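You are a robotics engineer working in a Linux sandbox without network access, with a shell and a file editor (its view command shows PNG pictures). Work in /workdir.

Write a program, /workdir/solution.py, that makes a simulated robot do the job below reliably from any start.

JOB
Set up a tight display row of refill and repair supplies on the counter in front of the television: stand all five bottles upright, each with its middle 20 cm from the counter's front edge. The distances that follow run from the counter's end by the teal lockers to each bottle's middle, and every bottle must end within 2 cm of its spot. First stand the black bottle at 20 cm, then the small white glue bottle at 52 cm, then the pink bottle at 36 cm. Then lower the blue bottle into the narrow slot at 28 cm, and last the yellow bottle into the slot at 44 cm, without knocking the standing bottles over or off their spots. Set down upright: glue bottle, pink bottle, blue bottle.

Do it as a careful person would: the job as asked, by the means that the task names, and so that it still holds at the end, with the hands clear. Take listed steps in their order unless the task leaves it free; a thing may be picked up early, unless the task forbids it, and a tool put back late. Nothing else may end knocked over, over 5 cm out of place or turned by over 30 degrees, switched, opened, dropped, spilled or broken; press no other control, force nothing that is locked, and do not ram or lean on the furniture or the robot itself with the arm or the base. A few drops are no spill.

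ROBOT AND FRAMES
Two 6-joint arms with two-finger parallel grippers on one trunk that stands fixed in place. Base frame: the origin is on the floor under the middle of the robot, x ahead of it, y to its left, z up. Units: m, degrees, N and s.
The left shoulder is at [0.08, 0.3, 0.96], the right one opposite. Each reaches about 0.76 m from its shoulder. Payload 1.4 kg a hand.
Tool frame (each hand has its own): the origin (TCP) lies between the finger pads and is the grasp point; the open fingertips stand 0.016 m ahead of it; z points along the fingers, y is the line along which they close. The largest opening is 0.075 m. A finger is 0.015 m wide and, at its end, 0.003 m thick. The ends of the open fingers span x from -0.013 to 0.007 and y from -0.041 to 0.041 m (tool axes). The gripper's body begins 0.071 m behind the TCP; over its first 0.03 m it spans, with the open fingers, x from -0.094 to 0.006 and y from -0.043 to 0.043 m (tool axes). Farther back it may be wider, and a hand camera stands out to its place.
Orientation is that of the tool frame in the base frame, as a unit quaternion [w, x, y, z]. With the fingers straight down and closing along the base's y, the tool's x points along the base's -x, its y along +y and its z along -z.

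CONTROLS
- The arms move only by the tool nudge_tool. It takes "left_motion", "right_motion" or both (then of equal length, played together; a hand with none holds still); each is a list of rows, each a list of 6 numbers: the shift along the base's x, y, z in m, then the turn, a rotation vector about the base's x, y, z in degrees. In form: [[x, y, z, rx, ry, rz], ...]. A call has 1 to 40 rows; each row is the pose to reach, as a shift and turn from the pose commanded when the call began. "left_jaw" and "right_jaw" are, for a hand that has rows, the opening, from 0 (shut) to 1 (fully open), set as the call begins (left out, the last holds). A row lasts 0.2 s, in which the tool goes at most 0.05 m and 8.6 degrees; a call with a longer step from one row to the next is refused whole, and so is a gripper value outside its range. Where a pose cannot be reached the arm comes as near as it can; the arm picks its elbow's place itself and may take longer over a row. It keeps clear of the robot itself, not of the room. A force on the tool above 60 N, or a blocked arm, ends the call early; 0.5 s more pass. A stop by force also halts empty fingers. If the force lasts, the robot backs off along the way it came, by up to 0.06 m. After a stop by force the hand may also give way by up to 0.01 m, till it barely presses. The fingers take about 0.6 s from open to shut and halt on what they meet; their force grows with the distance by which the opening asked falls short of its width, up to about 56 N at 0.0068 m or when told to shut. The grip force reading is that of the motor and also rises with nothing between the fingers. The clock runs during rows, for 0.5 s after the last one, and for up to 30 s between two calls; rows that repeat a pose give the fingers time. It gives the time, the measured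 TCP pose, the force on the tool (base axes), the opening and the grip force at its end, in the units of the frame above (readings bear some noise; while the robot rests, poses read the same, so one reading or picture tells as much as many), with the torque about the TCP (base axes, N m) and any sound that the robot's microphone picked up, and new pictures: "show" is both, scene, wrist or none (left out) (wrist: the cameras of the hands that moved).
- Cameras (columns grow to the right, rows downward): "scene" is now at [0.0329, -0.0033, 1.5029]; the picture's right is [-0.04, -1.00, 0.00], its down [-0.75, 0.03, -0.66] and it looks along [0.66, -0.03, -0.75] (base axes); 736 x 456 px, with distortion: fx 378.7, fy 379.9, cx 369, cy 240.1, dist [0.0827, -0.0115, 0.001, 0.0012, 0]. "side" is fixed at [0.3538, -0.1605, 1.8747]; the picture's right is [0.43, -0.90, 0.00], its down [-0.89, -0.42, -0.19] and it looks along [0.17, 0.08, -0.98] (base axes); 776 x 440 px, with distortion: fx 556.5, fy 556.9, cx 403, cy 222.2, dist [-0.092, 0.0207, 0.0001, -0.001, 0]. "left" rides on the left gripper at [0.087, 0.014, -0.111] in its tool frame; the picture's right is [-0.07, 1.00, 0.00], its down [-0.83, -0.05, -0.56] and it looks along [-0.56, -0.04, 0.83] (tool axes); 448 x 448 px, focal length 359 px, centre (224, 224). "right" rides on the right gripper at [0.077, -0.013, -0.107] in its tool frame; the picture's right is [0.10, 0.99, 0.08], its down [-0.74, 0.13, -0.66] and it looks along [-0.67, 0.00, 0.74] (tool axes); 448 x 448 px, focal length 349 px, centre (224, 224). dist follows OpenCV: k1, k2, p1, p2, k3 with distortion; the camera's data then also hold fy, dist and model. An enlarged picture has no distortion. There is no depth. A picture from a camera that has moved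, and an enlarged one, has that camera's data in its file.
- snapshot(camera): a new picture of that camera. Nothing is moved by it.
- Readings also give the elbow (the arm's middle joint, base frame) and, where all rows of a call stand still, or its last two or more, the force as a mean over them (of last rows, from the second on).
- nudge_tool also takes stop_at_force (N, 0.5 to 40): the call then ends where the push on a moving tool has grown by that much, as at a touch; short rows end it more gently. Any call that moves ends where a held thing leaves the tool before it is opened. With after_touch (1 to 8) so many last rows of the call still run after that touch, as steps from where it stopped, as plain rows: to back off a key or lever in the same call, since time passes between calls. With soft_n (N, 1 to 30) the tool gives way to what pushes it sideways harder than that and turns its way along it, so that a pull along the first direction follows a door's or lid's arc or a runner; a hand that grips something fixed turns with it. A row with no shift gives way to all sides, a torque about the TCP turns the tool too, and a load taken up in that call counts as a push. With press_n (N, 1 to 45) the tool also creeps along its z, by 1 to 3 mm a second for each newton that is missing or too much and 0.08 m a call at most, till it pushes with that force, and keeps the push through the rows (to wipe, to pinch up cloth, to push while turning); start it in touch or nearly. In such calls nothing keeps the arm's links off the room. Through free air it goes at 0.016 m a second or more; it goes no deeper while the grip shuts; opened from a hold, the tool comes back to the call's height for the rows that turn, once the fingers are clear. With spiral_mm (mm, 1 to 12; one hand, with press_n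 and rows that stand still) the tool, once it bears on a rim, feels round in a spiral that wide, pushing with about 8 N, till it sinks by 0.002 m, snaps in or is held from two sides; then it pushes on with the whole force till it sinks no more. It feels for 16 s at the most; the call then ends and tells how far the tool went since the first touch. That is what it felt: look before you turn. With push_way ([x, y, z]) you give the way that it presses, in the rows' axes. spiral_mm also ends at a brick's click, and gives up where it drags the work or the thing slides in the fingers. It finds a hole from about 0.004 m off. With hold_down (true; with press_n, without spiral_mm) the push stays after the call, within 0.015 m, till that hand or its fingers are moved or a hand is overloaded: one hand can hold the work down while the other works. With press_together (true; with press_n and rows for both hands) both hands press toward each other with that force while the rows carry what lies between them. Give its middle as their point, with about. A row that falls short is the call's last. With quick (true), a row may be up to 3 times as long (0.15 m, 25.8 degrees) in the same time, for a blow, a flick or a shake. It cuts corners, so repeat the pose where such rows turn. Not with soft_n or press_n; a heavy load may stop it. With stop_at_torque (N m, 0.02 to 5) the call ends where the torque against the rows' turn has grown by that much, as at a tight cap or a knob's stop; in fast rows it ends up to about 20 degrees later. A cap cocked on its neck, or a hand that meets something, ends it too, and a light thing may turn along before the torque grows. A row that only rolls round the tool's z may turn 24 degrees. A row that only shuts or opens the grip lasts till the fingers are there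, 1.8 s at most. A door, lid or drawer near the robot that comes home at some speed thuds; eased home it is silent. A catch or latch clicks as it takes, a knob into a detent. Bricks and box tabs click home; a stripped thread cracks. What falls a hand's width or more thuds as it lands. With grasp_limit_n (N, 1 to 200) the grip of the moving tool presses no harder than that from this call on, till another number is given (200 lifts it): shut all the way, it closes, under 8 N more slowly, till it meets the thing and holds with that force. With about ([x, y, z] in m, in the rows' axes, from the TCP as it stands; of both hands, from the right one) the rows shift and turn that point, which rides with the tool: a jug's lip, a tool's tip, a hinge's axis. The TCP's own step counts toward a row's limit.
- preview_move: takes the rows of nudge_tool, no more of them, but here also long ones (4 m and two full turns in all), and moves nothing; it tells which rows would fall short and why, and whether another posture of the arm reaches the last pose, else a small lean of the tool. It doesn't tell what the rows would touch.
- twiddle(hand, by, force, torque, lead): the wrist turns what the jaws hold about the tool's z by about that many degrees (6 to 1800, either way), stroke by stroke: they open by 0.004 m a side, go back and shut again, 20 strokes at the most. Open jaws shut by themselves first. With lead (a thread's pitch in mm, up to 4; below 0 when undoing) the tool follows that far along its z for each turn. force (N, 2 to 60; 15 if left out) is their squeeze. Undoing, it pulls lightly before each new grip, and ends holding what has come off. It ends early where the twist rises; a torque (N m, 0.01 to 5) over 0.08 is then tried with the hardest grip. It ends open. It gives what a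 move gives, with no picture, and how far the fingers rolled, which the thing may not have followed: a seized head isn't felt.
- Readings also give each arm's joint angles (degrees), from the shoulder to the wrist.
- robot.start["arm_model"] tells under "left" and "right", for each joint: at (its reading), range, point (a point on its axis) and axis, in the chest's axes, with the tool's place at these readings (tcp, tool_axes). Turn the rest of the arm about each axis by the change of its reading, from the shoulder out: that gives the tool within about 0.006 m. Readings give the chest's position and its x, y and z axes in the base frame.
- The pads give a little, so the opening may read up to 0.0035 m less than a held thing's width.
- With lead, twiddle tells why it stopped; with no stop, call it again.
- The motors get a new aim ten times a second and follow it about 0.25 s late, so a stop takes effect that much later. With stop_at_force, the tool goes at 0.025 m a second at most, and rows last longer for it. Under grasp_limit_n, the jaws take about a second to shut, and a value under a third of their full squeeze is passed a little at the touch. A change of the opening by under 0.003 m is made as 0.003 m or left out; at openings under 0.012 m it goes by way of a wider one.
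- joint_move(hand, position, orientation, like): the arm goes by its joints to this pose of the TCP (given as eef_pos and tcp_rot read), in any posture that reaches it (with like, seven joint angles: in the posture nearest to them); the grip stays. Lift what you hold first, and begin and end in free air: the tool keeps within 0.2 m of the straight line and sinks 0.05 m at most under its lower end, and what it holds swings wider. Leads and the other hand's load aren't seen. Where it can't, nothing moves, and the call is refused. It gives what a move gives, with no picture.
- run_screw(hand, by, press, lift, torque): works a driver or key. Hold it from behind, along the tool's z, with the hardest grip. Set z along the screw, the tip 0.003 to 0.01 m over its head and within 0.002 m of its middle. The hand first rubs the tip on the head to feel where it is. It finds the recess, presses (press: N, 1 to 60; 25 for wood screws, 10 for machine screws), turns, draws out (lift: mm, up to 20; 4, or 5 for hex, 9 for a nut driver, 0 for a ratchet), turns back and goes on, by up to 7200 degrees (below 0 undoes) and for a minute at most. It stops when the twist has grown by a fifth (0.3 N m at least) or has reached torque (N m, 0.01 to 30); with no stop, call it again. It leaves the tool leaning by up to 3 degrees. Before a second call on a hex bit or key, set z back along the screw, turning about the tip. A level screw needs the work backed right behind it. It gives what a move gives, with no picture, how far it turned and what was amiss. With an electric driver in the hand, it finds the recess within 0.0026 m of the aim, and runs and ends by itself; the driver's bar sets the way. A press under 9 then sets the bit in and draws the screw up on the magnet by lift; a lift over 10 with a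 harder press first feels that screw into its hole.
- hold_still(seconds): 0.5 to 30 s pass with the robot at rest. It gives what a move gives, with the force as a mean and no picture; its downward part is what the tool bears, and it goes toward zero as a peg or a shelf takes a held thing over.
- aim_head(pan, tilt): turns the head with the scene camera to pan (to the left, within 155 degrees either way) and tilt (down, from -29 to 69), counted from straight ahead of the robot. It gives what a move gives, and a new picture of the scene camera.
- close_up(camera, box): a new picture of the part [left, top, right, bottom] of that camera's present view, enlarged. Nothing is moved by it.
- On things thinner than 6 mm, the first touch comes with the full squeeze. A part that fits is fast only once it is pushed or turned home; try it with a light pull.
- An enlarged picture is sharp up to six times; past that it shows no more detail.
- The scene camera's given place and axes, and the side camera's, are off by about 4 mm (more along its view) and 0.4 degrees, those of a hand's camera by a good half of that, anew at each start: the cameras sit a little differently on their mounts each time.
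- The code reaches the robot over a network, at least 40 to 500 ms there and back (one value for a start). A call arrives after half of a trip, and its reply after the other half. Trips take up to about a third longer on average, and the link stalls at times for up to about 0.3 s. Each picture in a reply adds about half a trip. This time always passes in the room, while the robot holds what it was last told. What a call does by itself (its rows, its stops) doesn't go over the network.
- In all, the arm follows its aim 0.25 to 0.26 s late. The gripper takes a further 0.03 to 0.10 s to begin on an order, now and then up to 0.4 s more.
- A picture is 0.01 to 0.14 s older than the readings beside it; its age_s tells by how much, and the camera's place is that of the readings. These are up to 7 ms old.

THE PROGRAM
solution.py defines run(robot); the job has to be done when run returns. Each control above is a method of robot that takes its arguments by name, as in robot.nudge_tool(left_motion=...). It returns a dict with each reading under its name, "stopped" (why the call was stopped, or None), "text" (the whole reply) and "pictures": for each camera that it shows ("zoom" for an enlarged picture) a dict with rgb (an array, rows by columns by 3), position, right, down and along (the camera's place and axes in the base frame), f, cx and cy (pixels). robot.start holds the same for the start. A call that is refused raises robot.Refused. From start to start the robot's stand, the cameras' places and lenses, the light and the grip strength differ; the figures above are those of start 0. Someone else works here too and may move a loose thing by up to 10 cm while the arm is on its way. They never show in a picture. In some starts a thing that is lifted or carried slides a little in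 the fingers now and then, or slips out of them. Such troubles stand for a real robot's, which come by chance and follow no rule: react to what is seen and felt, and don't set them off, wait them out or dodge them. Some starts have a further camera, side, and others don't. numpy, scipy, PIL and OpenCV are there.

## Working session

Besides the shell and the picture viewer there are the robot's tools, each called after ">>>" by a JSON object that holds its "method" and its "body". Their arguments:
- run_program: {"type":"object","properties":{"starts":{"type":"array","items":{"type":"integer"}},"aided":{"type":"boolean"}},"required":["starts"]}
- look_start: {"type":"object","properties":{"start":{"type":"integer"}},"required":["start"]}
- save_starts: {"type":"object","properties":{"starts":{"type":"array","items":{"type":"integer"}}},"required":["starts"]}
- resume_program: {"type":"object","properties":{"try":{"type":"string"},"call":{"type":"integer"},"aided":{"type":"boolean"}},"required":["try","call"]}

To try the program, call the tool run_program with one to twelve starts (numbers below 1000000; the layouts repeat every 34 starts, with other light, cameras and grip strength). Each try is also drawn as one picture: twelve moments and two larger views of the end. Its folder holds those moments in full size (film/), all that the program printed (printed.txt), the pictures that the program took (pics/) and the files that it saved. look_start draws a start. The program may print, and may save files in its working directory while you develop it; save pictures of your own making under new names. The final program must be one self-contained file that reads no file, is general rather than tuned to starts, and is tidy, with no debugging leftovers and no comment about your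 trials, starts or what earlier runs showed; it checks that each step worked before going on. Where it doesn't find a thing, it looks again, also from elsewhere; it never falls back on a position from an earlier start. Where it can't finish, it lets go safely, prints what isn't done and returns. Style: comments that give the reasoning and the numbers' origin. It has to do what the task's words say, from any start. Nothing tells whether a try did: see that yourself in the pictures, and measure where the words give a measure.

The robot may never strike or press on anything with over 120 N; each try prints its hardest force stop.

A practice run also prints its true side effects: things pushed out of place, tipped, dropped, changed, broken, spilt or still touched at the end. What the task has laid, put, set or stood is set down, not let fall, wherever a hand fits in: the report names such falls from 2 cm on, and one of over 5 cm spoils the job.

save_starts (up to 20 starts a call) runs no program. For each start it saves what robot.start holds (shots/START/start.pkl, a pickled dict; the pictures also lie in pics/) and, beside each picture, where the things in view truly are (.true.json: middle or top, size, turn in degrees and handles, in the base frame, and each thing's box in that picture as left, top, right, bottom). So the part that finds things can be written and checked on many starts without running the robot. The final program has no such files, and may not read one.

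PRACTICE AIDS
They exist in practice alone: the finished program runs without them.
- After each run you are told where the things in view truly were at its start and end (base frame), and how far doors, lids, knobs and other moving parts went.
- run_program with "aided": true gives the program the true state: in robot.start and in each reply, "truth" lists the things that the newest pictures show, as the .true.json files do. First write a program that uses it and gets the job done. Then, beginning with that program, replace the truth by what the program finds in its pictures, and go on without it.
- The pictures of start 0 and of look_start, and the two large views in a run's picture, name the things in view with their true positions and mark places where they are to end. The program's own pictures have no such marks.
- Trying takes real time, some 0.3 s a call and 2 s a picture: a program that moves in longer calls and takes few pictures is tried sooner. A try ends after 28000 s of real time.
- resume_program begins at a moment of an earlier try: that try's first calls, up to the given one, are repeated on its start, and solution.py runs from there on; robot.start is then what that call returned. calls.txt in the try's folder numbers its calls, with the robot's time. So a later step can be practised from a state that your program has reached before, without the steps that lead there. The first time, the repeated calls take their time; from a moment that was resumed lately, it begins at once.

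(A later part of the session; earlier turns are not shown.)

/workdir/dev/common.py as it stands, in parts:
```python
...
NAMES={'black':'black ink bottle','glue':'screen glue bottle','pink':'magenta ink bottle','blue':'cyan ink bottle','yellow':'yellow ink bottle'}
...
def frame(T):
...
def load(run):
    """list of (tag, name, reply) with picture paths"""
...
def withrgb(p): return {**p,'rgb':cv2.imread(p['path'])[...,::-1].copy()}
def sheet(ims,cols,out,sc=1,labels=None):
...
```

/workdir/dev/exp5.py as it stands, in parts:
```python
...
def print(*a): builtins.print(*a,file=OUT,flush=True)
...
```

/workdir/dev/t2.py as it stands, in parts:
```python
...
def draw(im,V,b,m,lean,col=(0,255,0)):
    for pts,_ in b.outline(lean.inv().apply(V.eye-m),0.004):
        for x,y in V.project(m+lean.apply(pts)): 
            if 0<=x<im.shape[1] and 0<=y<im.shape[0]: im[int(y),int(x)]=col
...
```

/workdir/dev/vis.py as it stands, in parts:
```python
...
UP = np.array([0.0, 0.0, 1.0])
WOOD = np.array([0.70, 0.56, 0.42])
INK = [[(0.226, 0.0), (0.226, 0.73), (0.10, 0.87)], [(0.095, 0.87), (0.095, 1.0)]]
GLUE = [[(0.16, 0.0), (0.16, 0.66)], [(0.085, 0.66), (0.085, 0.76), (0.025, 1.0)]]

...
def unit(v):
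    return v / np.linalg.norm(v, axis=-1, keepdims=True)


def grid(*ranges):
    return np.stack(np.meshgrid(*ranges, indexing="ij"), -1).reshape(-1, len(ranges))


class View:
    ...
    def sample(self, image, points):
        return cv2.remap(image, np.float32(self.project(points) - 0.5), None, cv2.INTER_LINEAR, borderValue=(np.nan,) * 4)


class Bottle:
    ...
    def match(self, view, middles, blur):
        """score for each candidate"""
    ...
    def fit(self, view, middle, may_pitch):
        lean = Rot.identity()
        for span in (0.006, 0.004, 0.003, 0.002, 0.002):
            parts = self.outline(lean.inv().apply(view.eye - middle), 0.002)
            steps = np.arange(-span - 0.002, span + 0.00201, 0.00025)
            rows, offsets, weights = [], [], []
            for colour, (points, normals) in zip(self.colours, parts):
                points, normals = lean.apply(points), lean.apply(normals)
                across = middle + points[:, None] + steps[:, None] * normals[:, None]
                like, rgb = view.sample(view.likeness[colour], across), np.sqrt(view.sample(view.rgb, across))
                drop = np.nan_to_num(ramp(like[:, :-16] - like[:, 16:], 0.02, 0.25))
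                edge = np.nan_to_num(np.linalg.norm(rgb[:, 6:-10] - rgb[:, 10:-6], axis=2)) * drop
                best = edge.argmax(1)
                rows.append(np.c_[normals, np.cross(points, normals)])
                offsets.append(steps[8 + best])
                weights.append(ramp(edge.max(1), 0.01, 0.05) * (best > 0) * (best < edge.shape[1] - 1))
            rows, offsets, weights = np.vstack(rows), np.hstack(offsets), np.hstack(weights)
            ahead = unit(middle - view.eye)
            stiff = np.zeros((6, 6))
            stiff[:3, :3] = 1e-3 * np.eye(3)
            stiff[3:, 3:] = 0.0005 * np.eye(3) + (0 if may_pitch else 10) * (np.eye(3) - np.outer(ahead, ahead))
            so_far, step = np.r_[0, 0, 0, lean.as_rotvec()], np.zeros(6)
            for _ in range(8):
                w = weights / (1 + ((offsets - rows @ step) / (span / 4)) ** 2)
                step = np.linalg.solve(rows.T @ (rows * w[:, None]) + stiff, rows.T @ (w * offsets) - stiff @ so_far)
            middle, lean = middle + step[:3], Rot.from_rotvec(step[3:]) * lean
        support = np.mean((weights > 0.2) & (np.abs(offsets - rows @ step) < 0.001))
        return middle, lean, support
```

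```bash
cd /workdir/dev; cat > t3.py <<'E'
import sys,re,time
from common import *
from vis import *
from t2 import draw
ims=[];lab=[];ALL={}
for run in sys.argv[2:]:
    log=load(run); T={}; s={}
    for i,(tag,name,r) in enumerate(log):
        for t in r.get('truth',[]): T[t['name']]=t
        if name!='snapshot' or tag.split()[-1] not in('far','pre','at','shut'): continue
        n,st=tag.split(); h=list(r['pictures'])[0]; p=withrgb(r['pictures'][h]); V=View(p); t0=time.time()
        b=Bottle(n); t=T[NAMES[n]]; b.height=t['size'][2]; c=np.array(t['centre'])
        a=unit(c-V.eye); sd=unit(np.cross(UP,a)); up=np.cross(a,sd)
        M=c+grid(np.arange(-.03,.031,.015),np.arange(-.036,.037,.003),np.arange(-.032,.033,.004))@np.array([a,sd,up])
        sc=b.match(V,M,0.004); k=sc.argmax(); sec=sc[np.abs((M-M[k])@sd)>.015].max()
        m,lean,sup=b.fit(V,M[k],True); draw(p['rgb'],V,b,m,lean)
        R=Rot.from_quat(np.roll(r[h+'_tcp_rot'],-1)); d=unit(R.apply([0,0,1])*[1,1,0]); B=np.array([d,np.cross(UP,d),UP])
        gh=(0.16 if n=='glue' else .23)*b.height-0.011
        e=B@(m+lean.apply(UP*gh)-c-UP*gh)*1000; rel=B@(m+lean.apply(UP*gh)-r[h+'_eef_pos'])*1000
        ALL.setdefault((n,st),[]).append((sc[k],sec,sup,*e,*rel,*(B@lean.as_rotvec(degrees=True))))
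        s[n]=s.get(n,'')+f" |{st} {sc[k]:.2f}/{sec:.2f} s{sup:.2f} {e[0]:3.0f} {e[1]:3.0f} {e[2]:3.0f}"+(' r%3.0f %3.0f'%tuple((B@lean.as_rotvec(degrees=True))[:2]) if st!='shut' else ' rel %3.0f %3.0f %3.0f'%tuple(rel))
        if re.search(sys.argv[1],run.split('start')[1]+' '+tag): ims.append(p['rgb'][:370,80:368]);lab.append(run.split('start')[1]+' '+tag)
    for n in s:
        if n in('black','glue'): print(run.split('start')[1].rjust(2),n[:3],s[n])
np.set_printoptions(precision=2)
for k,v in ALL.items(): v=np.array(v); print(k,'min',v[:,[0,2]].min(0),'maxsec',v[:,1].max().round(2),'e',v[:,3:6].mean(0).round(1),v[:,3:6].std(0).round(1),'rel',v[:,6:9].mean(0).round(1),v[:,6:9].std(0).round(1))
sheet(ims,6,'a.png',1.05,lab)
E
python t3.py '^(5|16|20) (black|glue|pink) (pre|shut)' ../runs/008*
```

```text
11 bla  |far 0.68/0.42 s0.70  11   3   5 r  3   2 |pre 0.71/0.42 s0.84   7   3   6 r  3   2 |at 0.67/0.49 s0.79   3   3   7 r  3   0 |shut 0.64/0.54 s0.60   4   3   7 rel   5   1   5
11 glu  |far 0.95/0.27 s0.72  -0  -1  -5 r  1   1 |pre 0.97/0.27 s0.66  -0   3  -4 r  1   2 |at 0.91/0.25 s0.68   2   3  -4 r  1   1 |shut 0.66/0.22 s0.53  -1   5  -2 rel   1   3  -3
12 bla  |far 0.67/0.58 s0.76  10  -2   2 r  3   2 |pre 0.68/0.49 s0.68  10   1   2 r  3   3 |at 0.68/0.45 s0.66   1   2   5 r  3   1 |shut 0.62/0.48 s0.54   7   2   8 rel   9   1   7
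12 glu  |far 0.96/0.21 s0.80 -12  -4  -1 r  1   3 |pre 0.99/0.26 s0.73 -11  -2   2 r  2   2 |at 0.84/0.22 s0.60 -12  -0   3 r  2   0 |shut 0.66/0.18 s0.51  -8  -1   1 rel  -6  -2   0
13 bla  |far 0.77/0.61 s0.84  11  -1  -7 r -1   2 |pre 0.76/0.49 s0.76   8  -3  -5 r -1   3 |at 0.75/0.43 s0.75   5  -5  -4 r -1   2 |shut 0.74/0.46 s0.65   4  -5  -4 rel   6  -3  -5
13 glu  |far 0.95/0.27 s0.76  -7   2  -1 r  1   3 |pre 0.94/0.28 s0.66  -8   2   1 r  2   1 |at 0.94/0.30 s0.65   1   1  -2 r  2   3 |shut 0.64/0.22 s0.51  -4   2   0 rel  -2  -0   1
14 bla  |far 0.80/0.47 s0.83  -2   0   5 r  2  -1 |pre 0.80/0.45 s0.74  -1   1   4 r  2   0 |at 0.67/0.48 s0.59  -3   1   3 r  2  -1 |shut 0.60/0.56 s0.48  -0   0   4 rel   3   1   4
14 glu  |far 0.95/0.21 s0.67 -10  -2   5 r  3   2 |pre 0.94/0.27 s0.75  -1   1   3 r  3   3 |at 0.97/0.29 s0.77   1   0   2 r  2   1 |shut 0.69/0.20 s0.51  -5   2   5 rel  -3   1   3
16 bla  |far 0.79/0.52 s0.81   8  -2  -5 r -2   2 |pre 0.80/0.53 s0.81   5  -2  -3 r -2   2 |at 0.68/0.52 s0.61   4  -1  -3 r -2   1 |shut 0.61/0.50 s0.49   7  -2  -1 rel   9  -2  -2
16 glu  |far 0.56/0.21 s0.65  -9 -12  38 r -2   2 |pre 0.69/0.20 s0.71   3 -13  33 r -2  -3 |at 0.81/0.30 s0.72   3 -13  29 r -1  -0 |shut 0.64/0.29 s0.40  10 -15  27 rel  11  -2  26
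18 bla  |far 0.71/0.49 s0.73   7   0  -6 r -1   2 |pre 0.75/0.46 s0.75   4  -1  -4 r -1   2 |at 0.64/0.42 s0.63   1  -2  -3 r -1   1 |shut 0.60/0.42 s0.54   7  -2  -5 rel   8  -0  -6
18 glu  |far 0.92/0.29 s0.62   7   0   1 r -2  -1 |pre 0.88/0.28 s0.65   1   1   3 r -2  -0 |at 0.89/0.24 s0.63  -6   1   5 r -2   0 |shut 0.70/0.23 s0.53  -4   1   5 rel  -3   0   4
20 bla  |far 0.66/0.47 s0.69  10  -5   3 r  2   2 |pre 0.72/0.45 s0.72   8  -2   3 r  2   3 |at 0.62/0.45 s0.50   2   0   2 r  1   1 |shut 0.56/0.46 s0.40   5   1   1 rel   7  -1  -1
20 glu  |far 0.87/0.22 s0.65   1  -2 -17 r  0  -0 |pre 0.90/0.25 s0.89   0   1 -12 r  1   4 |at 0.93/0.22 s0.66   1   2 -12 r  0  -0 |shut 0.72/0.22 s0.60  -3   2  -8 rel  -2  -0  -9
21 bla  |far 0.80/0.46 s0.76  -3   0   9 r -3  -1 |pre 0.84/0.46 s0.78  -4  -1   8 r -3  -1 |at 0.66/0.47 s0.69  -2  -3   6 r -3  -0 |shut 0.65/0.46 s0.60  -1  -3   6 rel   1  -1   5
21 glu  |far 0.97/0.24 s0.86  -7   1   7 r -2   5 |pre 0.95/0.23 s0.88  -3   1   7 r -2   6 |at 0.80/0.23 s0.61  -6   0   9 r -2  -0 |shut 0.69/0.20 s0.54  -4  -1   8 rel  -3  -0   6
32 bla  |far 0.74/0.47 s0.71   6   0   5 r  2   0 |pre 0.74/0.43 s0.79   4   1   3 r  2   1 |at 0.66/0.50 s0.61   1   2   3 r  2  -1 |shut 0.69/0.50 s0.64   7   3   1 rel   9   1   1
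32 glu  |far 0.96/0.32 s0.63   0 -11   8 r  2  -0 |pre 0.90/0.27 s0.72  -4  -5   8 r  2  -2 |at 0.89/0.26 s0.66  -4  -1   7 r  2  -1 |shut 0.61/0.20 s0.44  12  -4   1 rel  13  -3   1
41 bla  |far 0.77/0.49 s0.84   2   2   9 r  1  -1 |pre 0.72/0.50 s0.72   5   1   6 r  1   1 |at 0.60/0.47 s0.42  -3   0   8 r  0  -1 |shut 0.55/0.48 s0.34   9   0  14 rel  10  -0  13
41 glu  |far 0.96/0.25 s0.69  -4  -5  12 r  0   4 |pre 0.86/0.28 s0.82  -2  -2  10 r  1   4 |at 0.80/0.25 s0.64  -4  -0  11 r  0  -0 |shut 0.66/0.19 s0.53  -2  -1  10 rel   0  -0  10
 5 bla  |far 0.70/0.52 s0.78  13  -5 -27 r -0   5 |pre 0.76/0.53 s0.80  10  -5 -21 r -0   6 |at 0.65/0.42 s0.71   7  -6 -16 r -0   5 |shut 0.65/0.46 s0.59   8  -4 -16 rel   8   3 -18
 5 glu  |far 0.95/0.22 s0.76  -4  -2  17 r -3   2 |pre 0.86/0.23 s0.77  -2  -4  15 r -3   3 |at 0.88/0.29 s0.69  -1  -6  13 r -4   1 |shut 0.65/0.19 s0.46  -1  -5  12 rel   1  -2  11
 6 bla  |far 0.75/0.53 s0.81  10  -5   0 r  0   2 |pre 0.79/0.47 s0.73   6  -3   1 r  1   1 |at 0.72/0.48 s0.63   5  -2   1 r  0   0 |shut 0.70/0.47 s0.60   9  -2  -1 rel  10  -2  -2
 6 glu  |far 0.91/0.32 s0.67  14   6 -18 r -2   1 |pre 0.86/0.30 s0.68  13   3 -15 r -2   0 |at 0.92/0.25 s0.73  13   1 -12 r -2   0 |shut 0.62/0.27 s0.54   3   2  -7 rel   5  -1  -8
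('black', 'far') min [0.66 0.69] maxsec 0.61 e [ 7.  -1.1 -0.5] [5.1 2.6 9.5] rel [129.7  -1.2  -0.5] [5.4 2.4 9.5]
('black', 'pre') min [0.68 0.68] maxsec 0.53 e [ 5.1 -1.  -0.1] [4.  2.2 7.5] rel [57.4 -0.9 -0.7] [4.2 2.2 7.3]
('black', 'at') min [0.6  0.42] maxsec 0.52 e [ 1.7 -0.9  0.8] [3.1 2.8 6.3] rel [ 3.8 -0.7 -0.3] [2.7 2.7 6.6]
('black', 'shut') min [0.55 0.34] maxsec 0.56 e [ 5.6 -0.7  1.2] [3.3 2.6 7.3] rel [ 7.1 -0.3  0. ] [2.7 1.6 7.6]
('glue', 'far') min [0.56 0.62] maxsec 0.32 e [-2.8 -2.3  3.9] [ 7.2  4.9 14.4] rel [119.8  -1.6   3.9] [ 6.9  4.7 14.6]
('glue', 'pre') min [0.69 0.65] maxsec 0.3 e [-1.1 -1.3  4.2] [ 5.6  4.4 12. ] rel [51.7 -1.1  3.8] [ 5.9  4.5 11.1]
('glue', 'at') min [0.8 0.6] maxsec 0.3 e [-1.2 -0.9  4.1] [ 6.   4.2 10.7] rel [ 1.  -1.   3.2] [ 5.8  4.4 10.7]
('glue', 'shut') min [0.61 0.4 ] maxsec 0.29 e [-0.6 -1.2  4.4] [5.8 4.9 9. ] rel [ 1.  -0.6  3.6] [5.6 1.6 9.1]
('pink', 'far') min [0.89 0.66] maxsec 0.4 e [-4.  -1.5  0.9] [4.6 3.7 9.2] rel [118.6  -1.8  -0.4] [4.3 4.1 9.5]
('pink', 'pre') min [0.87 0.66] maxsec 0.47 e [-2.8 -1.2  1.3] [4.5 3.5 8.2] rel [49.  -1.3 -0.2] [4.4 3.7 8.2]
('pink', 'at') min [0.77 0.63] maxsec 0.58 e [-2.2 -1.3  0.8] [4.2 3.9 6.7] rel [-0.1 -1.4 -0.3] [4.3 4.  6.9]
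('pink', 'shut') min [0.74 0.49] maxsec 0.41 e [ 1.5 -1.4 -2.1] [4.7 3.9 6.1] rel [ 2.8 -1.  -3.1] [4.7 1.6 6.6]
('blue', 'far') min [0.83 0.68] maxsec 0.45 e [-0.3 -0.1 -1.3] [ 3.   3.9 10.3] rel [122.3  -0.7  -2. ] [ 3.7  4.3 10.7]
('blue', 'pre') min [0.62 0.37] maxsec 0.4 e [4.2 0.1 0.1] [12.3  5.9  7.3] rel [56.5  0.1 -1.2] [12.4  5.9  7. ]
('blue', 'at') min [0.62 0.36] maxsec 0.4 e [ 1.9 -0.4 -2.3] [4.1 5.2 6.6] rel [ 4.6  0.1 -3.6] [4.3 4.9 7.2]
('blue', 'shut') min [0.6  0.41] maxsec 0.41 e [ 5.5 -0.1 -2.6] [8.1 5.5 7.3] rel [ 7.7 -0.4 -4.1] [8.7 2.5 7.5]
('yellow', 'far') min [0.82 0.7 ] maxsec 0.38 e [-4.  -1.3  1.8] [ 3.9  3.3 10.7] rel [118.6  -1.5   0.8] [ 3.8  3.3 11. ]
('yellow', 'pre') min [0.71 0.44] maxsec 0.43 e [-0.5 -0.5  2.2] [11.1  2.2  8.2] rel [52.4 -0.3  1.1] [11.1  2.4  7.8]
('yellow', 'at') min [0.65 0.47] maxsec 0.61 e [-2.2 -0.7 -1.7] [3.3 2.4 7.5] rel [-0.  -0.7 -3.1] [3.2 2.5 7.5]
('yellow', 'shut') min [0.56 0.49] maxsec 0.54 e [ 2.7 -0.6 -2.2] [6.6 2.9 5.6] rel [ 4.5 -0.2 -3.7] [6.7 2.3 5.8]
```

View /workdir/dev/a.png

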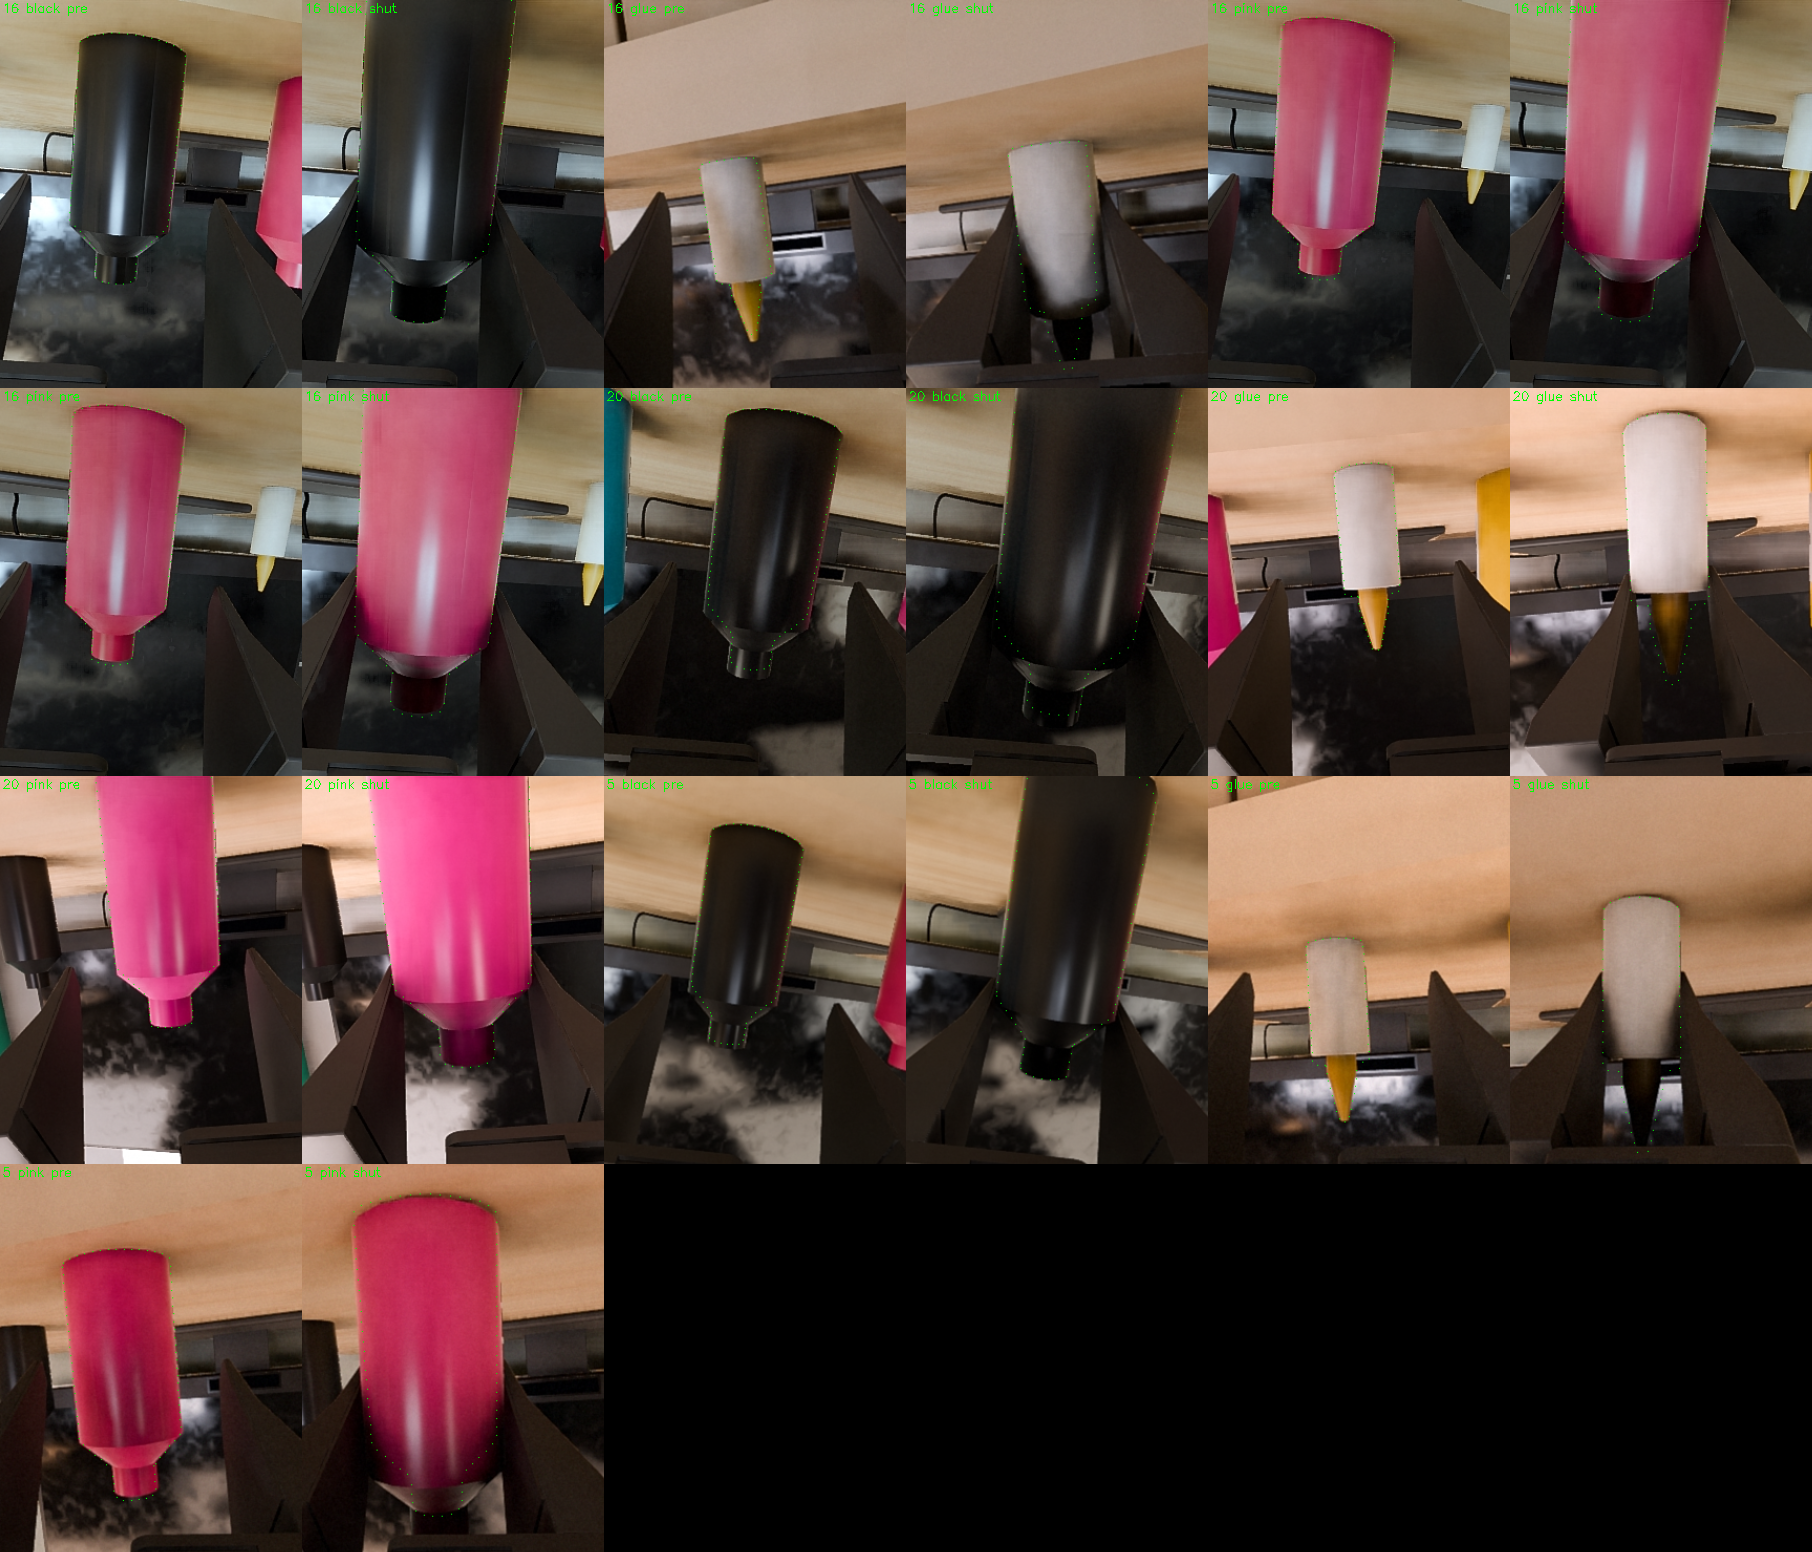

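```bash
cd /workdir/dev; cat > t4.py <<'E'
import sys
from common import *
for run in sys.argv[1:]:
    log=load(run); T={}; s=run.split('start')[1].rjust(3)
    for i,(tag,name,r) in enumerate(log):
        for t in r.get('truth',[]): T[t['name']]=t
        if name=='snapshot' and tag.split()[-1] in('lift',):
            n=tag.split()[0]; h=list(r['pictures'])[0]; S=T[NAMES[n]]['size']; w=r[h+'_grip_width']
            s+=f" |{n[:3]} {h[0]} {S[0]*1e3:.0f} {S[1]*1e3:.0f} {S[2]*1e3:.0f} w{w*1e3:.1f} {w/S[2]:.3f} F{r[h+'_finger_force']:.0f}"
    print(s)
E
python t4.py ../runs/00[78]*
```

```text
  0 |bla r 54 54 117 w51.9 0.444 F26 |glu l 31 31 92 w29.0 0.315 F27 |pin r 54 54 117 w52.6 0.450 F28 |blu r 54 54 117 w51.5 0.440 F26 |yel r 54 54 117 w51.7 0.442 F27
  2 |bla r 61 61 130 w57.2 0.440 F26 |glu l 35 35 103 w32.8 0.318 F26 |pin l 61 61 130 w58.0 0.446 F27 |blu l 61 61 130 w58.4 0.449 F26 |yel l 61 61 130 w58.8 0.452 F26
  3 |bla r 59 59 127 w57.2 0.450 F30 |glu l 34 34 101 w31.9 0.316 F27 |pin r 59 59 127 w57.1 0.450 F31 |blu r 59 59 127 w56.2 0.443 F30 |yel r 59 59 127 w56.3 0.443 F31
  4 |bla r 59 59 127 w57.7 0.454 F29 |glu l 34 34 101 w32.0 0.317 F31 |pin r 59 59 127 w58.0 0.457 F30 |blu r 59 59 127 w57.7 0.454 F29 |yel l 59 59 127 w55.9 0.440 F30
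  7 |bla r 60 60 128 w57.9 0.452 F26 |glu l 34 34 102 w32.3 0.317 F26 |pin l 60 60 128 w57.6 0.450 F27 |blu l 60 60 128 w56.6 0.442 F25
  9 |bla r 54 54 116 w52.5 0.453 F27 |glu l 31 31 92 w29.4 0.320 F28 |pin r 54 54 116 w51.2 0.441 F26 |blu r 54 54 116 w52.5 0.453 F26 |yel l 54 54 116 w51.9 0.447 F29
 11 |bla r 57 57 121 w54.6 0.451 F28 |glu l 32 32 96 w30.4 0.317 F28 |pin l 57 57 121 w55.0 0.455 F26 |blu l 57 57 121 w54.2 0.448 F26 |yel l 57 57 121 w55.0 0.455 F28
 12 |bla r 55 55 117 w53.0 0.453 F28 |glu l 31 31 93 w29.1 0.313 F26 |pin l 55 55 117 w52.0 0.444 F28 |blu l 55 55 117 w51.2 0.438 F26 |yel l 55 55 117 w52.3 0.447 F27
 13 |bla r 57 57 122 w55.1 0.452 F31 |glu l 32 32 96 w31.2 0.325 F30 |pin r 57 57 122 w55.5 0.455 F31 |blu r 57 57 122 w54.7 0.448 F31 |yel l 57 57 122 w55.5 0.455 F31
 14 |bla l 55 55 117 w53.5 0.457 F27 |glu l 31 31 93 w30.0 0.323 F27 |pin l 55 55 117 w53.2 0.455 F27 |blu l 55 55 117 w53.5 0.457 F27 |yel l 55 55 117 w53.7 0.459 F26
 16 |bla r 55 55 117 w52.0 0.444 F27 |glu l 31 31 93 w29.2 0.314 F27 |pin r 55 55 117 w52.6 0.450 F26 |pin r 55 55 117 w51.6 0.441 F27 |blu r 55 55 117 w53.2 0.455 F27 |yel r 55 55 117 w51.6 0.441 F27
 18 |bla r 60 60 129 w58.2 0.451 F30 |glu l 34 34 102 w32.6 0.320 F30 |pin r 60 60 129 w58.2 0.451 F29 |blu r 60 60 129 w58.2 0.451 F29 |yel l 60 60 129 w57.9 0.449 F26
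 20 |bla r 59 59 126 w57.2 0.454 F26 |glu l 34 34 100 w32.0 0.320 F28 |pin l 59 59 126 w56.9 0.452 F29 |blu l 59 59 126 w56.2 0.446 F28 |yel l 59 59 126 w56.9 0.452 F28
 21 |bla l 61 61 130 w59.8 0.460 F26 |glu l 35 35 103 w33.3 0.323 F26 |pin l 61 61 130 w58.2 0.448 F26 |blu l 61 61 130 w59.8 0.460 F27 |yel l 61 61 130 w58.2 0.448 F26
 32 |bla r 54 54 115 w51.3 0.446 F29 |glu l 31 31 91 w28.2 0.310 F27 |pin l 54 54 115 w50.7 0.441 F28 |blu r 54 54 115 w50.4 0.438 F28 |yel l 54 54 115 w52.2 0.454 F27
 41 |bla r 60 60 128 w57.2 0.447 F28 |glu l 34 34 102 w32.4 0.318 F26 |pin l 60 60 128 w56.5 0.441 F25 |blu l 60 60 128 w58.0 0.453 F27 |yel l 60 60 128 w58.0 0.453 F28
  5 |bla r 55 55 118 w52.9 0.448 F26 |glu l 31 31 93 w29.4 0.316 F26 |pin l 55 55 118 w53.1 0.450 F27 |blu r 55 55 118 w51.3 0.435 F27 |yel l 55 55 118 w52.9 0.448 F27
  6 |bla r 56 56 119 w53.3 0.448 F28 |glu l 32 32 94 w29.8 0.317 F29 |pin l 56 56 119 w53.3 0.448 F27 |blu r 56 56 119 w52.6 0.442 F26 |yel l 56 56 119 w52.6 0.442 F26
```

```bash
cd /workdir/dev; sed -i 's/np.sqrt(view.sample(view.rgb, across))/view.sample(view.rgb, across)/; s/weights.append(ramp(edge.max(1), 0.01, 0.05)/weights.append(ramp(edge.max(1), 0.005, 0.05)/' vis.py
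sed -i 's/        return middle, lean, support/        self.res=np.sum(weights*np.minimum(np.abs(offsets-rows@step),.001))\/weights.sum()\n        return middle, lean, support/' vis.py
cat > t5.py <<'E'
import sys,re,time
from common import *
import vis
from vis import *
from scipy.optimize import minimize
D={'ink':[],'glue':[]}
for run in sys.argv[1:]:
    log=load(run); T={}; s={}
    for i,(tag,name,r) in enumerate(log):
        for t in r.get('truth',[]): T[t['name']]=t
        if name!='snapshot' or tag not in('pink pre','glue pre'): continue
        n,st=tag.split(); h=list(r['pictures'])[0]; p=withrgb(r['pictures'][h]); V=View(p); t0=time.time()
        b=Bottle(n); t=T[NAMES[n]]; b.height=t['size'][2]; c=np.array(t['centre'])
        a=unit(c-V.eye); sd=unit(np.cross(UP,a)); up=np.cross(a,sd)
        M=c+grid(np.arange(-.015,.016,.015),np.arange(-.036,.037,.003),np.arange(-.032,.033,.004))@np.array([a,sd,up])
        sc=b.match(V,M,0.004); k=sc.argmax()
        m,lean,sup=b.fit(V,M[k],True); D['glue' if n=='glue' else 'ink'].append((b,V,m))
def mk(k,x):
    return [[(x[0],0),(x[0],x[1]),(x[3],x[2])],[(x[4],x[2]),(x[4],1)]] if k=='ink' else [[(x[0],0),(x[0],x[1])],[(x[2],x[1]),(x[3],x[4]),(x[5],1)]]
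for k,x in (('ink',np.array([.2295,.738,.861,.1,.098])),('glue',np.array([.165,.66,.085,.085,.76,.025]))):
    def f(x):
        r=[]
        for b,V,m in D[k]: b.parts=mk(k,x); b.fit(V,m,True); r.append(b.res)
        return np.mean(r)*1000
    best=f(x)
    for st in (.008,.004,.002):
        for i in range(len(x)):
            for sg in(1,-1):
                while True:
                    y=x.copy(); y[i]+=sg*st; v=f(y)
                    if v<best: best,x=v,y
                    else: break
        print(k,x,best)
E
python t5.py ../runs/008*
```

```text
ink [0.2295 0.73   0.853  0.1    0.098 ] 0.25330072334818343
ink [0.2255 0.73   0.849  0.1    0.098 ] 0.2460100120439739
ink [0.2275 0.732  0.851  0.1    0.098 ] 0.23925149726086128
glue [0.173 0.684 0.085 0.085 0.76  0.025] 0.2144599967312127
glue [0.173 0.684 0.085 0.085 0.76  0.025] 0.2144599967312127
glue [0.173 0.686 0.085 0.085 0.76  0.025] 0.213506417227669
```

```bash
cd /workdir/dev; python - <<'E'
s=open('vis.py').read()
s=s.replace("INK = [[(0.226, 0.0), (0.226, 0.73), (0.10, 0.87)], [(0.095, 0.87), (0.095, 1.0)]]","INK = [[(0.228, 0.0), (0.228, 0.732), (0.10, 0.85)], [(0.098, 0.85), (0.098, 1.0)]]")
s=s.replace("GLUE = [[(0.16, 0.0), (0.16, 0.66)], [(0.085, 0.66), (0.085, 0.76), (0.025, 1.0)]]","GLUE = [[(0.169, 0.0), (0.169, 0.672)], [(0.083, 0.672), (0.083, 0.75), (0.025, 0.99)]]")
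s+='''

def level(yaw):
    return np.stack([np.cos(yaw), np.sin(yaw), 0 * yaw], -1)


def contrast(view, image, starts, runs, half, count=24):
    """Mean difference of the image between the two sides of each line."""
    points = starts[..., None, :] + np.linspace(0.05, 0.95, count)[:, None] * runs[..., None, :]
    return np.nan_to_num(view.sample(image, points + half) - view.sample(image, points - half)).mean(1)


def rough_end(view, inside):
    yaw, away = grid(np.radians(np.arange(-20, 20.1, 1)), np.arange(0, 0.9, 0.003)).T
    starts = inside - away[:, None] * [0, 1, 0]
    score = sum(contrast(view, view.likeness["wood"], starts, 0.3 * level(yaw), np.array([0, d, 0])) for d in (0.005, 0.03)) / 2
    k = score.argmax()
    return starts[k], yaw[k], score[k]


def fine_end(view, start, yaw):
    turn, shift = grid(np.radians(np.arange(-2.5, 2.51, 0.05)), np.arange(-0.008, 0.008, 0.00025)).T
    v = level(yaw + turn)
    starts = start + shift[:, None] * [0, 1, 0]
    score = sum(np.linalg.norm(contrast(view, view.rgb, starts + a * v, 0.1 * v, np.array([0, 0.0007, 0])), axis=1) for a in (0, 0.1, 0.2, 0.3))
    k = score.argmax()
    return starts[k], v[k], score[k]


def find_corner(view, start, v):
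    u = np.cross(UP, v)
    back, thick = grid(np.arange(-0.05, 0.25, 0.0005), np.arange(0.018, 0.045, 0.0005)).T
    top = start - back[:, None] * v
    low = top - thick[:, None] * UP
    def edge(a, run, half, full):
        return np.tanh(np.linalg.norm(contrast(view, view.rgb, a, run, 0.0006 * half), axis=1) / full)
    parts = np.array([edge(top, low - top, u, 0.4), edge(low, 0.015 * u, v, 0.4), 0.5*edge(top + 0.02 * u, 0.12 * u, v, 0.04), 0.5*edge(low + 0.03 * u, 0.12 * u, v, 0.04)])
    wood = contrast(view, view.likeness["wood"], low, 0.015 * u, 0.003 * v)
    score = parts.sum(0) + wood
    k = score.argmax()
    return top[k], thick[k], np.r_[parts[:, k], wood[k], score[k], score[np.abs(back-back[k])>0.004].max()]


def front_way(view, corner, thick, v):
    turn = np.radians(np.arange(-2, 2.01, 0.025))
    u = level(np.arctan2(v[1], v[0]) + np.pi / 2 + turn)
    score = sum(np.tanh(np.linalg.norm(contrast(view, view.rgb, corner - d * UP + a * u, 0.1 * u, 0.001 * v, 60), axis=1) / 0.04) for a in np.arange(0.1, 0.65, 0.1) for d in (0, thick))
    k = score.argmax()
    return u[k], np.r_[np.degrees(turn[k]), score[k], score[np.abs(turn-turn[k])>0.008].max()]
'''
open('vis.py','w').write(s)
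E
cat > t6.py <<'E'
import sys,re,time
from common import *
from vis import *
np.set_printoptions(precision=2)
for run in sys.argv[1:]:
    log=load(run); T={}
    for tag,name,r in log[:9]:
        for t in r.get('truth',[]): T[t['name']]=t
    c,u,v,z=frame(T)
    W={k:View(withrgb(list(next(r for tag,n,r in log if tag==k)['pictures'].values())[0])) for k in('wide','end','corner','survey')}
    V=W['wide']; s=run.split('start')[1].rjust(3); F={}; s2='     '
    for n,N in NAMES.items():
        b=Bottle(n); g=grid(np.arange(0.35,.85,.005),np.arange(-.65,.75,.005))
        M=np.c_[g,np.full(len(g),z+b.height/2)]
        sc=b.match(V,M,0.005); k=sc.argmax(); sec=sc[np.linalg.norm(M-M[k],axis=1)>.06].max()
        m,lean,sup=b.fit(W['survey'],M[k],False)
        foot=m-UP*b.height/2; f=(z-V.eye[2])/(foot[2]-V.eye[2]); F[n]=foot=V.eye+f*(foot-V.eye)
        s2+=f" |{n[:3]} {sc[k]:.2f}/{sec:.2f} s{sup:.2f} H{b.height*f/T[N]['size'][2]:.3f}"
    p,yaw,s0=rough_end(V,np.mean(list(F.values()),0))
    p,vv,s1=fine_end(W['end'],p,yaw)
    cc,th,sc=find_corner(W['corner'],p,vv)
    uu,s3=front_way(W['survey'],cc,th,vv)
    E=np.array([np.linalg.solve(np.array([uu,vv])[:,:2].T,(F[n]-cc)[:2])-np.array([u,v])@(T[N]['centre'][:2]-c) for n,N in NAMES.items()])*1000
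    print(s,f'{s0:.2f} {s1:.2f} th {th*1000:.1f}',sc,s3,'u',E[:,0].round(),'v',E[:,1].round()); print(s2)
E
python t6.py ../runs/00[78]*
```

```text
  0 0.81 0.92 th 35.5 [0.82 0.85 0.12 0.49 1.   3.28 2.41] [-0.15  8.83  3.18] u [-1. -1. -2. -1. -2.] v [-1.  0.  0. -1.  0.]
      |bla 0.93/0.51 s0.86 H0.994 |glu 0.78/0.39 s0.79 H0.989 |pin 0.92/0.32 s0.87 H1.006 |blu 0.72/0.66 s0.78 H0.990 |yel 0.95/0.38 s0.82 H1.005
  2 0.93 1.00 th 35.0 [0.93 0.92 0.48 0.5  0.96 3.78 2.55] [ 0.1  11.09  4.2 ] u [3. 7. 6. 1. 9.] v [4. 5. 4. 6. 3.]
      |bla 0.90/0.57 s0.79 H1.011 |glu 0.90/0.46 s0.82 H0.985 |pin 0.89/0.32 s0.90 H1.021 |blu 0.97/0.60 s0.90 H1.020 |yel 0.73/0.44 s0.80 H1.027
  3 0.58 0.89 th 35.0 [0.77 0.82 0.44 0.46 1.   3.49 2.39] [ 0.3  11.53  3.8 ] u [1. 1. 0. 0. 0.] v [-0. -0. -1. -1. -0.]
      |bla 0.91/0.51 s0.79 H0.998 |glu 0.86/0.46 s0.77 H0.974 |pin 0.96/0.35 s0.90 H1.013 |blu 0.97/0.59 s0.87 H0.998 |yel 0.89/0.40 s0.90 H1.014
  4 0.92 1.08 th 35.0 [0.84 0.88 0.47 0.5  1.   3.69 2.45] [-0.   11.46  4.06] u [1. 1. 1. 1. 3.] v [-6. -4. -5. -7. -3.]
      |bla 0.95/0.53 s0.84 H1.002 |glu 0.93/0.45 s0.82 H0.980 |pin 0.94/0.37 s0.92 H1.012 |blu 0.99/0.81 s0.93 H1.004 |yel 0.86/0.40 s0.88 H1.017
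  7 0.96 1.24 th 35.0 [0.81 0.84 0.26 0.49 1.   3.39 2.33] [-0.08  9.84  4.02] u [-2. -2. -3. -1. -4.] v [1. 2. 1. 1. 1.]
      |bla 0.92/0.54 s0.84 H0.995 |glu 0.83/0.44 s0.81 H0.979 |pin 0.97/0.37 s0.90 H1.008 |blu 0.91/0.60 s0.91 H0.998 |yel 0.88/0.40 s0.89 H1.012
  9 0.91 1.15 th 35.5 [0.85 0.88 0.49 0.5  1.   3.72 2.42] [-0.1  11.7   4.27] u [-0.  0. -1. -0.  0.] v [-0.  1.  1.  0.  0.]
      |bla 0.85/0.54 s0.85 H1.001 |glu 0.83/0.39 s0.80 H0.978 |pin 0.97/0.33 s0.89 H1.013 |blu 0.63/0.61 s0.85 H1.002 |yel 0.97/0.37 s0.90 H1.013
 11 0.80 0.84 th 35.0 [0.92 0.86 0.48 0.5  0.92 3.68 2.52] [-0.03 10.67  3.99] u [-2. -4. -3. -1. -4.] v [4. 4. 3. 5. 2.]
      |bla 0.91/0.57 s0.87 H0.993 |glu 0.87/0.41 s0.83 H0.959 |pin 0.99/0.33 s0.90 H1.000 |blu 0.94/0.61 s0.90 H0.994 |yel 0.99/0.40 s0.80 H1.008
 12 0.91 0.99 th 35.5 [0.96 0.92 0.49 0.5  0.87 3.73 2.53] [-0.35 10.05  4.18] u [ 1.  2.  1. -0.  3.] v [-3. -2. -1. -3. -1.]
      |bla 0.90/0.56 s0.87 H1.008 |glu 0.87/0.43 s0.88 H0.955 |pin 0.98/0.33 s0.88 H1.011 |blu 0.99/0.61 s0.92 H1.007 |yel 1.00/0.40 s0.81 H1.018
 13 0.77 1.04 th 35.0 [0.77 0.85 0.41 0.44 1.   3.46 2.34] [0.45 9.74 4.  ] u [3. 3. 3. 1. 4.] v [1. 1. 1. 2. 0.]
      |bla 0.94/0.52 s0.81 H0.995 |glu 0.93/0.41 s0.86 H0.972 |pin 0.99/0.39 s0.86 H1.009 |blu 1.00/0.67 s0.75 H1.006 |yel 0.98/0.40 s0.91 H1.007
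 14 0.84 1.04 th 35.0 [0.96 0.88 0.46 0.5  0.83 3.63 2.45] [0.07 8.81 4.17] u [2. 1. 2. 1. 1.] v [-5. -4. -5. -6. -4.]
      |bla 0.90/0.57 s0.83 H0.996 |glu 0.92/0.47 s0.89 H0.956 |pin 1.00/0.31 s0.90 H1.007 |blu 0.96/0.61 s0.89 H1.006 |yel 1.00/0.41 s0.81 H1.001
 16 0.78 0.94 th 36.5 [0.68 0.68 0.09 0.39 1.   2.84 2.11] [0.42 9.34 3.77] u [4. 6. 5. 2. 7.] v [ 0. -0.  0.  0. -0.]
      |bla 0.77/0.54 s0.88 H1.002 |glu 0.84/0.44 s0.81 H0.972 |pin 0.94/0.35 s0.85 H1.020 |blu 0.57/0.54 s0.88 H1.015 |yel 0.88/0.34 s0.89 H1.014
 18 0.92 0.91 th 35.0 [0.84 0.85 0.44 0.49 1.   3.62 2.4 ] [-0.28  7.94  3.33] u [-2. -6. -5. -1. -8.] v [-5. -3. -4. -5. -3.]
      |bla 0.93/0.54 s0.86 H0.984 |glu 0.88/0.48 s0.85 H0.955 |pin 0.97/0.37 s0.99 H0.995 |blu 0.98/0.83 s0.92 H0.991 |yel 0.90/0.39 s0.94 H0.994
 20 0.57 0.74 th 36.0 [0.9  0.83 0.5  0.5  0.84 3.57 2.35] [ 0.02 11.55  4.66] u [ 5. 10.  8.  3. 12.] v [0. 0. 0. 1. 1.]
      |bla 0.90/0.55 s0.82 H1.015 |glu 0.74/0.47 s0.85 H0.978 |pin 0.96/0.37 s0.84 H1.028 |blu 0.88/0.60 s0.87 H1.016 |yel 0.80/0.33 s0.81 H1.019
 21 0.54 0.18 th 37.5 [0.97 0.63 0.05 0.01 0.46 2.12 2.11] [-0.55  3.72  3.65] u [ 7.  4.  5. 20.  8.] v [ -63. -127.  -96.  -35. -163.]
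      |bla 0.92/0.61 s0.87 H1.004 |glu 0.84/0.36 s0.83 H0.974 |pin 0.86/0.41 s0.83 H1.020 |blu 0.99/0.61 s0.88 H1.016 |yel 0.85/0.49 s0.86 H1.027
 32 0.93 1.03 th 35.5 [0.85 0.83 0.07 0.49 1.   3.24 2.42] [0.22 8.94 4.36] u [1. 4. 3. 1. 6.] v [6. 5. 5. 7. 5.]
      |bla 0.89/0.54 s0.81 H1.002 |glu 0.89/0.39 s0.82 H0.982 |pin 0.98/0.35 s0.88 H1.013 |blu 0.94/0.83 s0.88 H1.015 |yel 1.00/0.38 s0.87 H1.014
 41 0.97 1.44 th 35.0 [0.88 0.86 0.48 0.5  1.   3.73 2.39] [0.02 8.72 4.23] u [1. 2. 1. 1. 1.] v [2. 2. 1. 2. 1.]
      |bla 0.94/0.54 s0.85 H1.007 |glu 0.92/0.39 s0.81 H0.982 |pin 0.96/0.37 s0.92 H1.016 |blu 0.98/0.60 s0.91 H1.016 |yel 0.78/0.47 s0.89 H1.017
  5 0.92 0.99 th 36.0 [0.84 0.85 0.44 0.47 1.   3.6  2.39] [-0.18 10.01  3.6 ] u [-2. -6. -4. -1. -6.] v [-1. -1. -1. -1. -1.]
      |bla 0.78/0.54 s0.91 H0.986 |glu 0.83/0.45 s0.84 H0.962 |pin 0.97/0.31 s0.91 H0.994 |blu 0.80/0.67 s0.73 H0.981 |yel 0.98/0.37 s0.94 H0.993
  6 0.90 0.93 th 35.0 [0.76 0.83 0.45 0.48 1.   3.53 2.4 ] [-0.05  8.65  3.5 ] u [-1. -1. -1. -1. -2.] v [ 0.  1. -0. -0. -0.]
      |bla 0.91/0.53 s0.88 H0.995 |glu 0.91/0.58 s0.81 H0.970 |pin 0.99/0.37 s0.91 H1.007 |blu 0.94/0.83 s0.90 H0.996 |yel 0.99/0.39 s0.86 H1.010
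```

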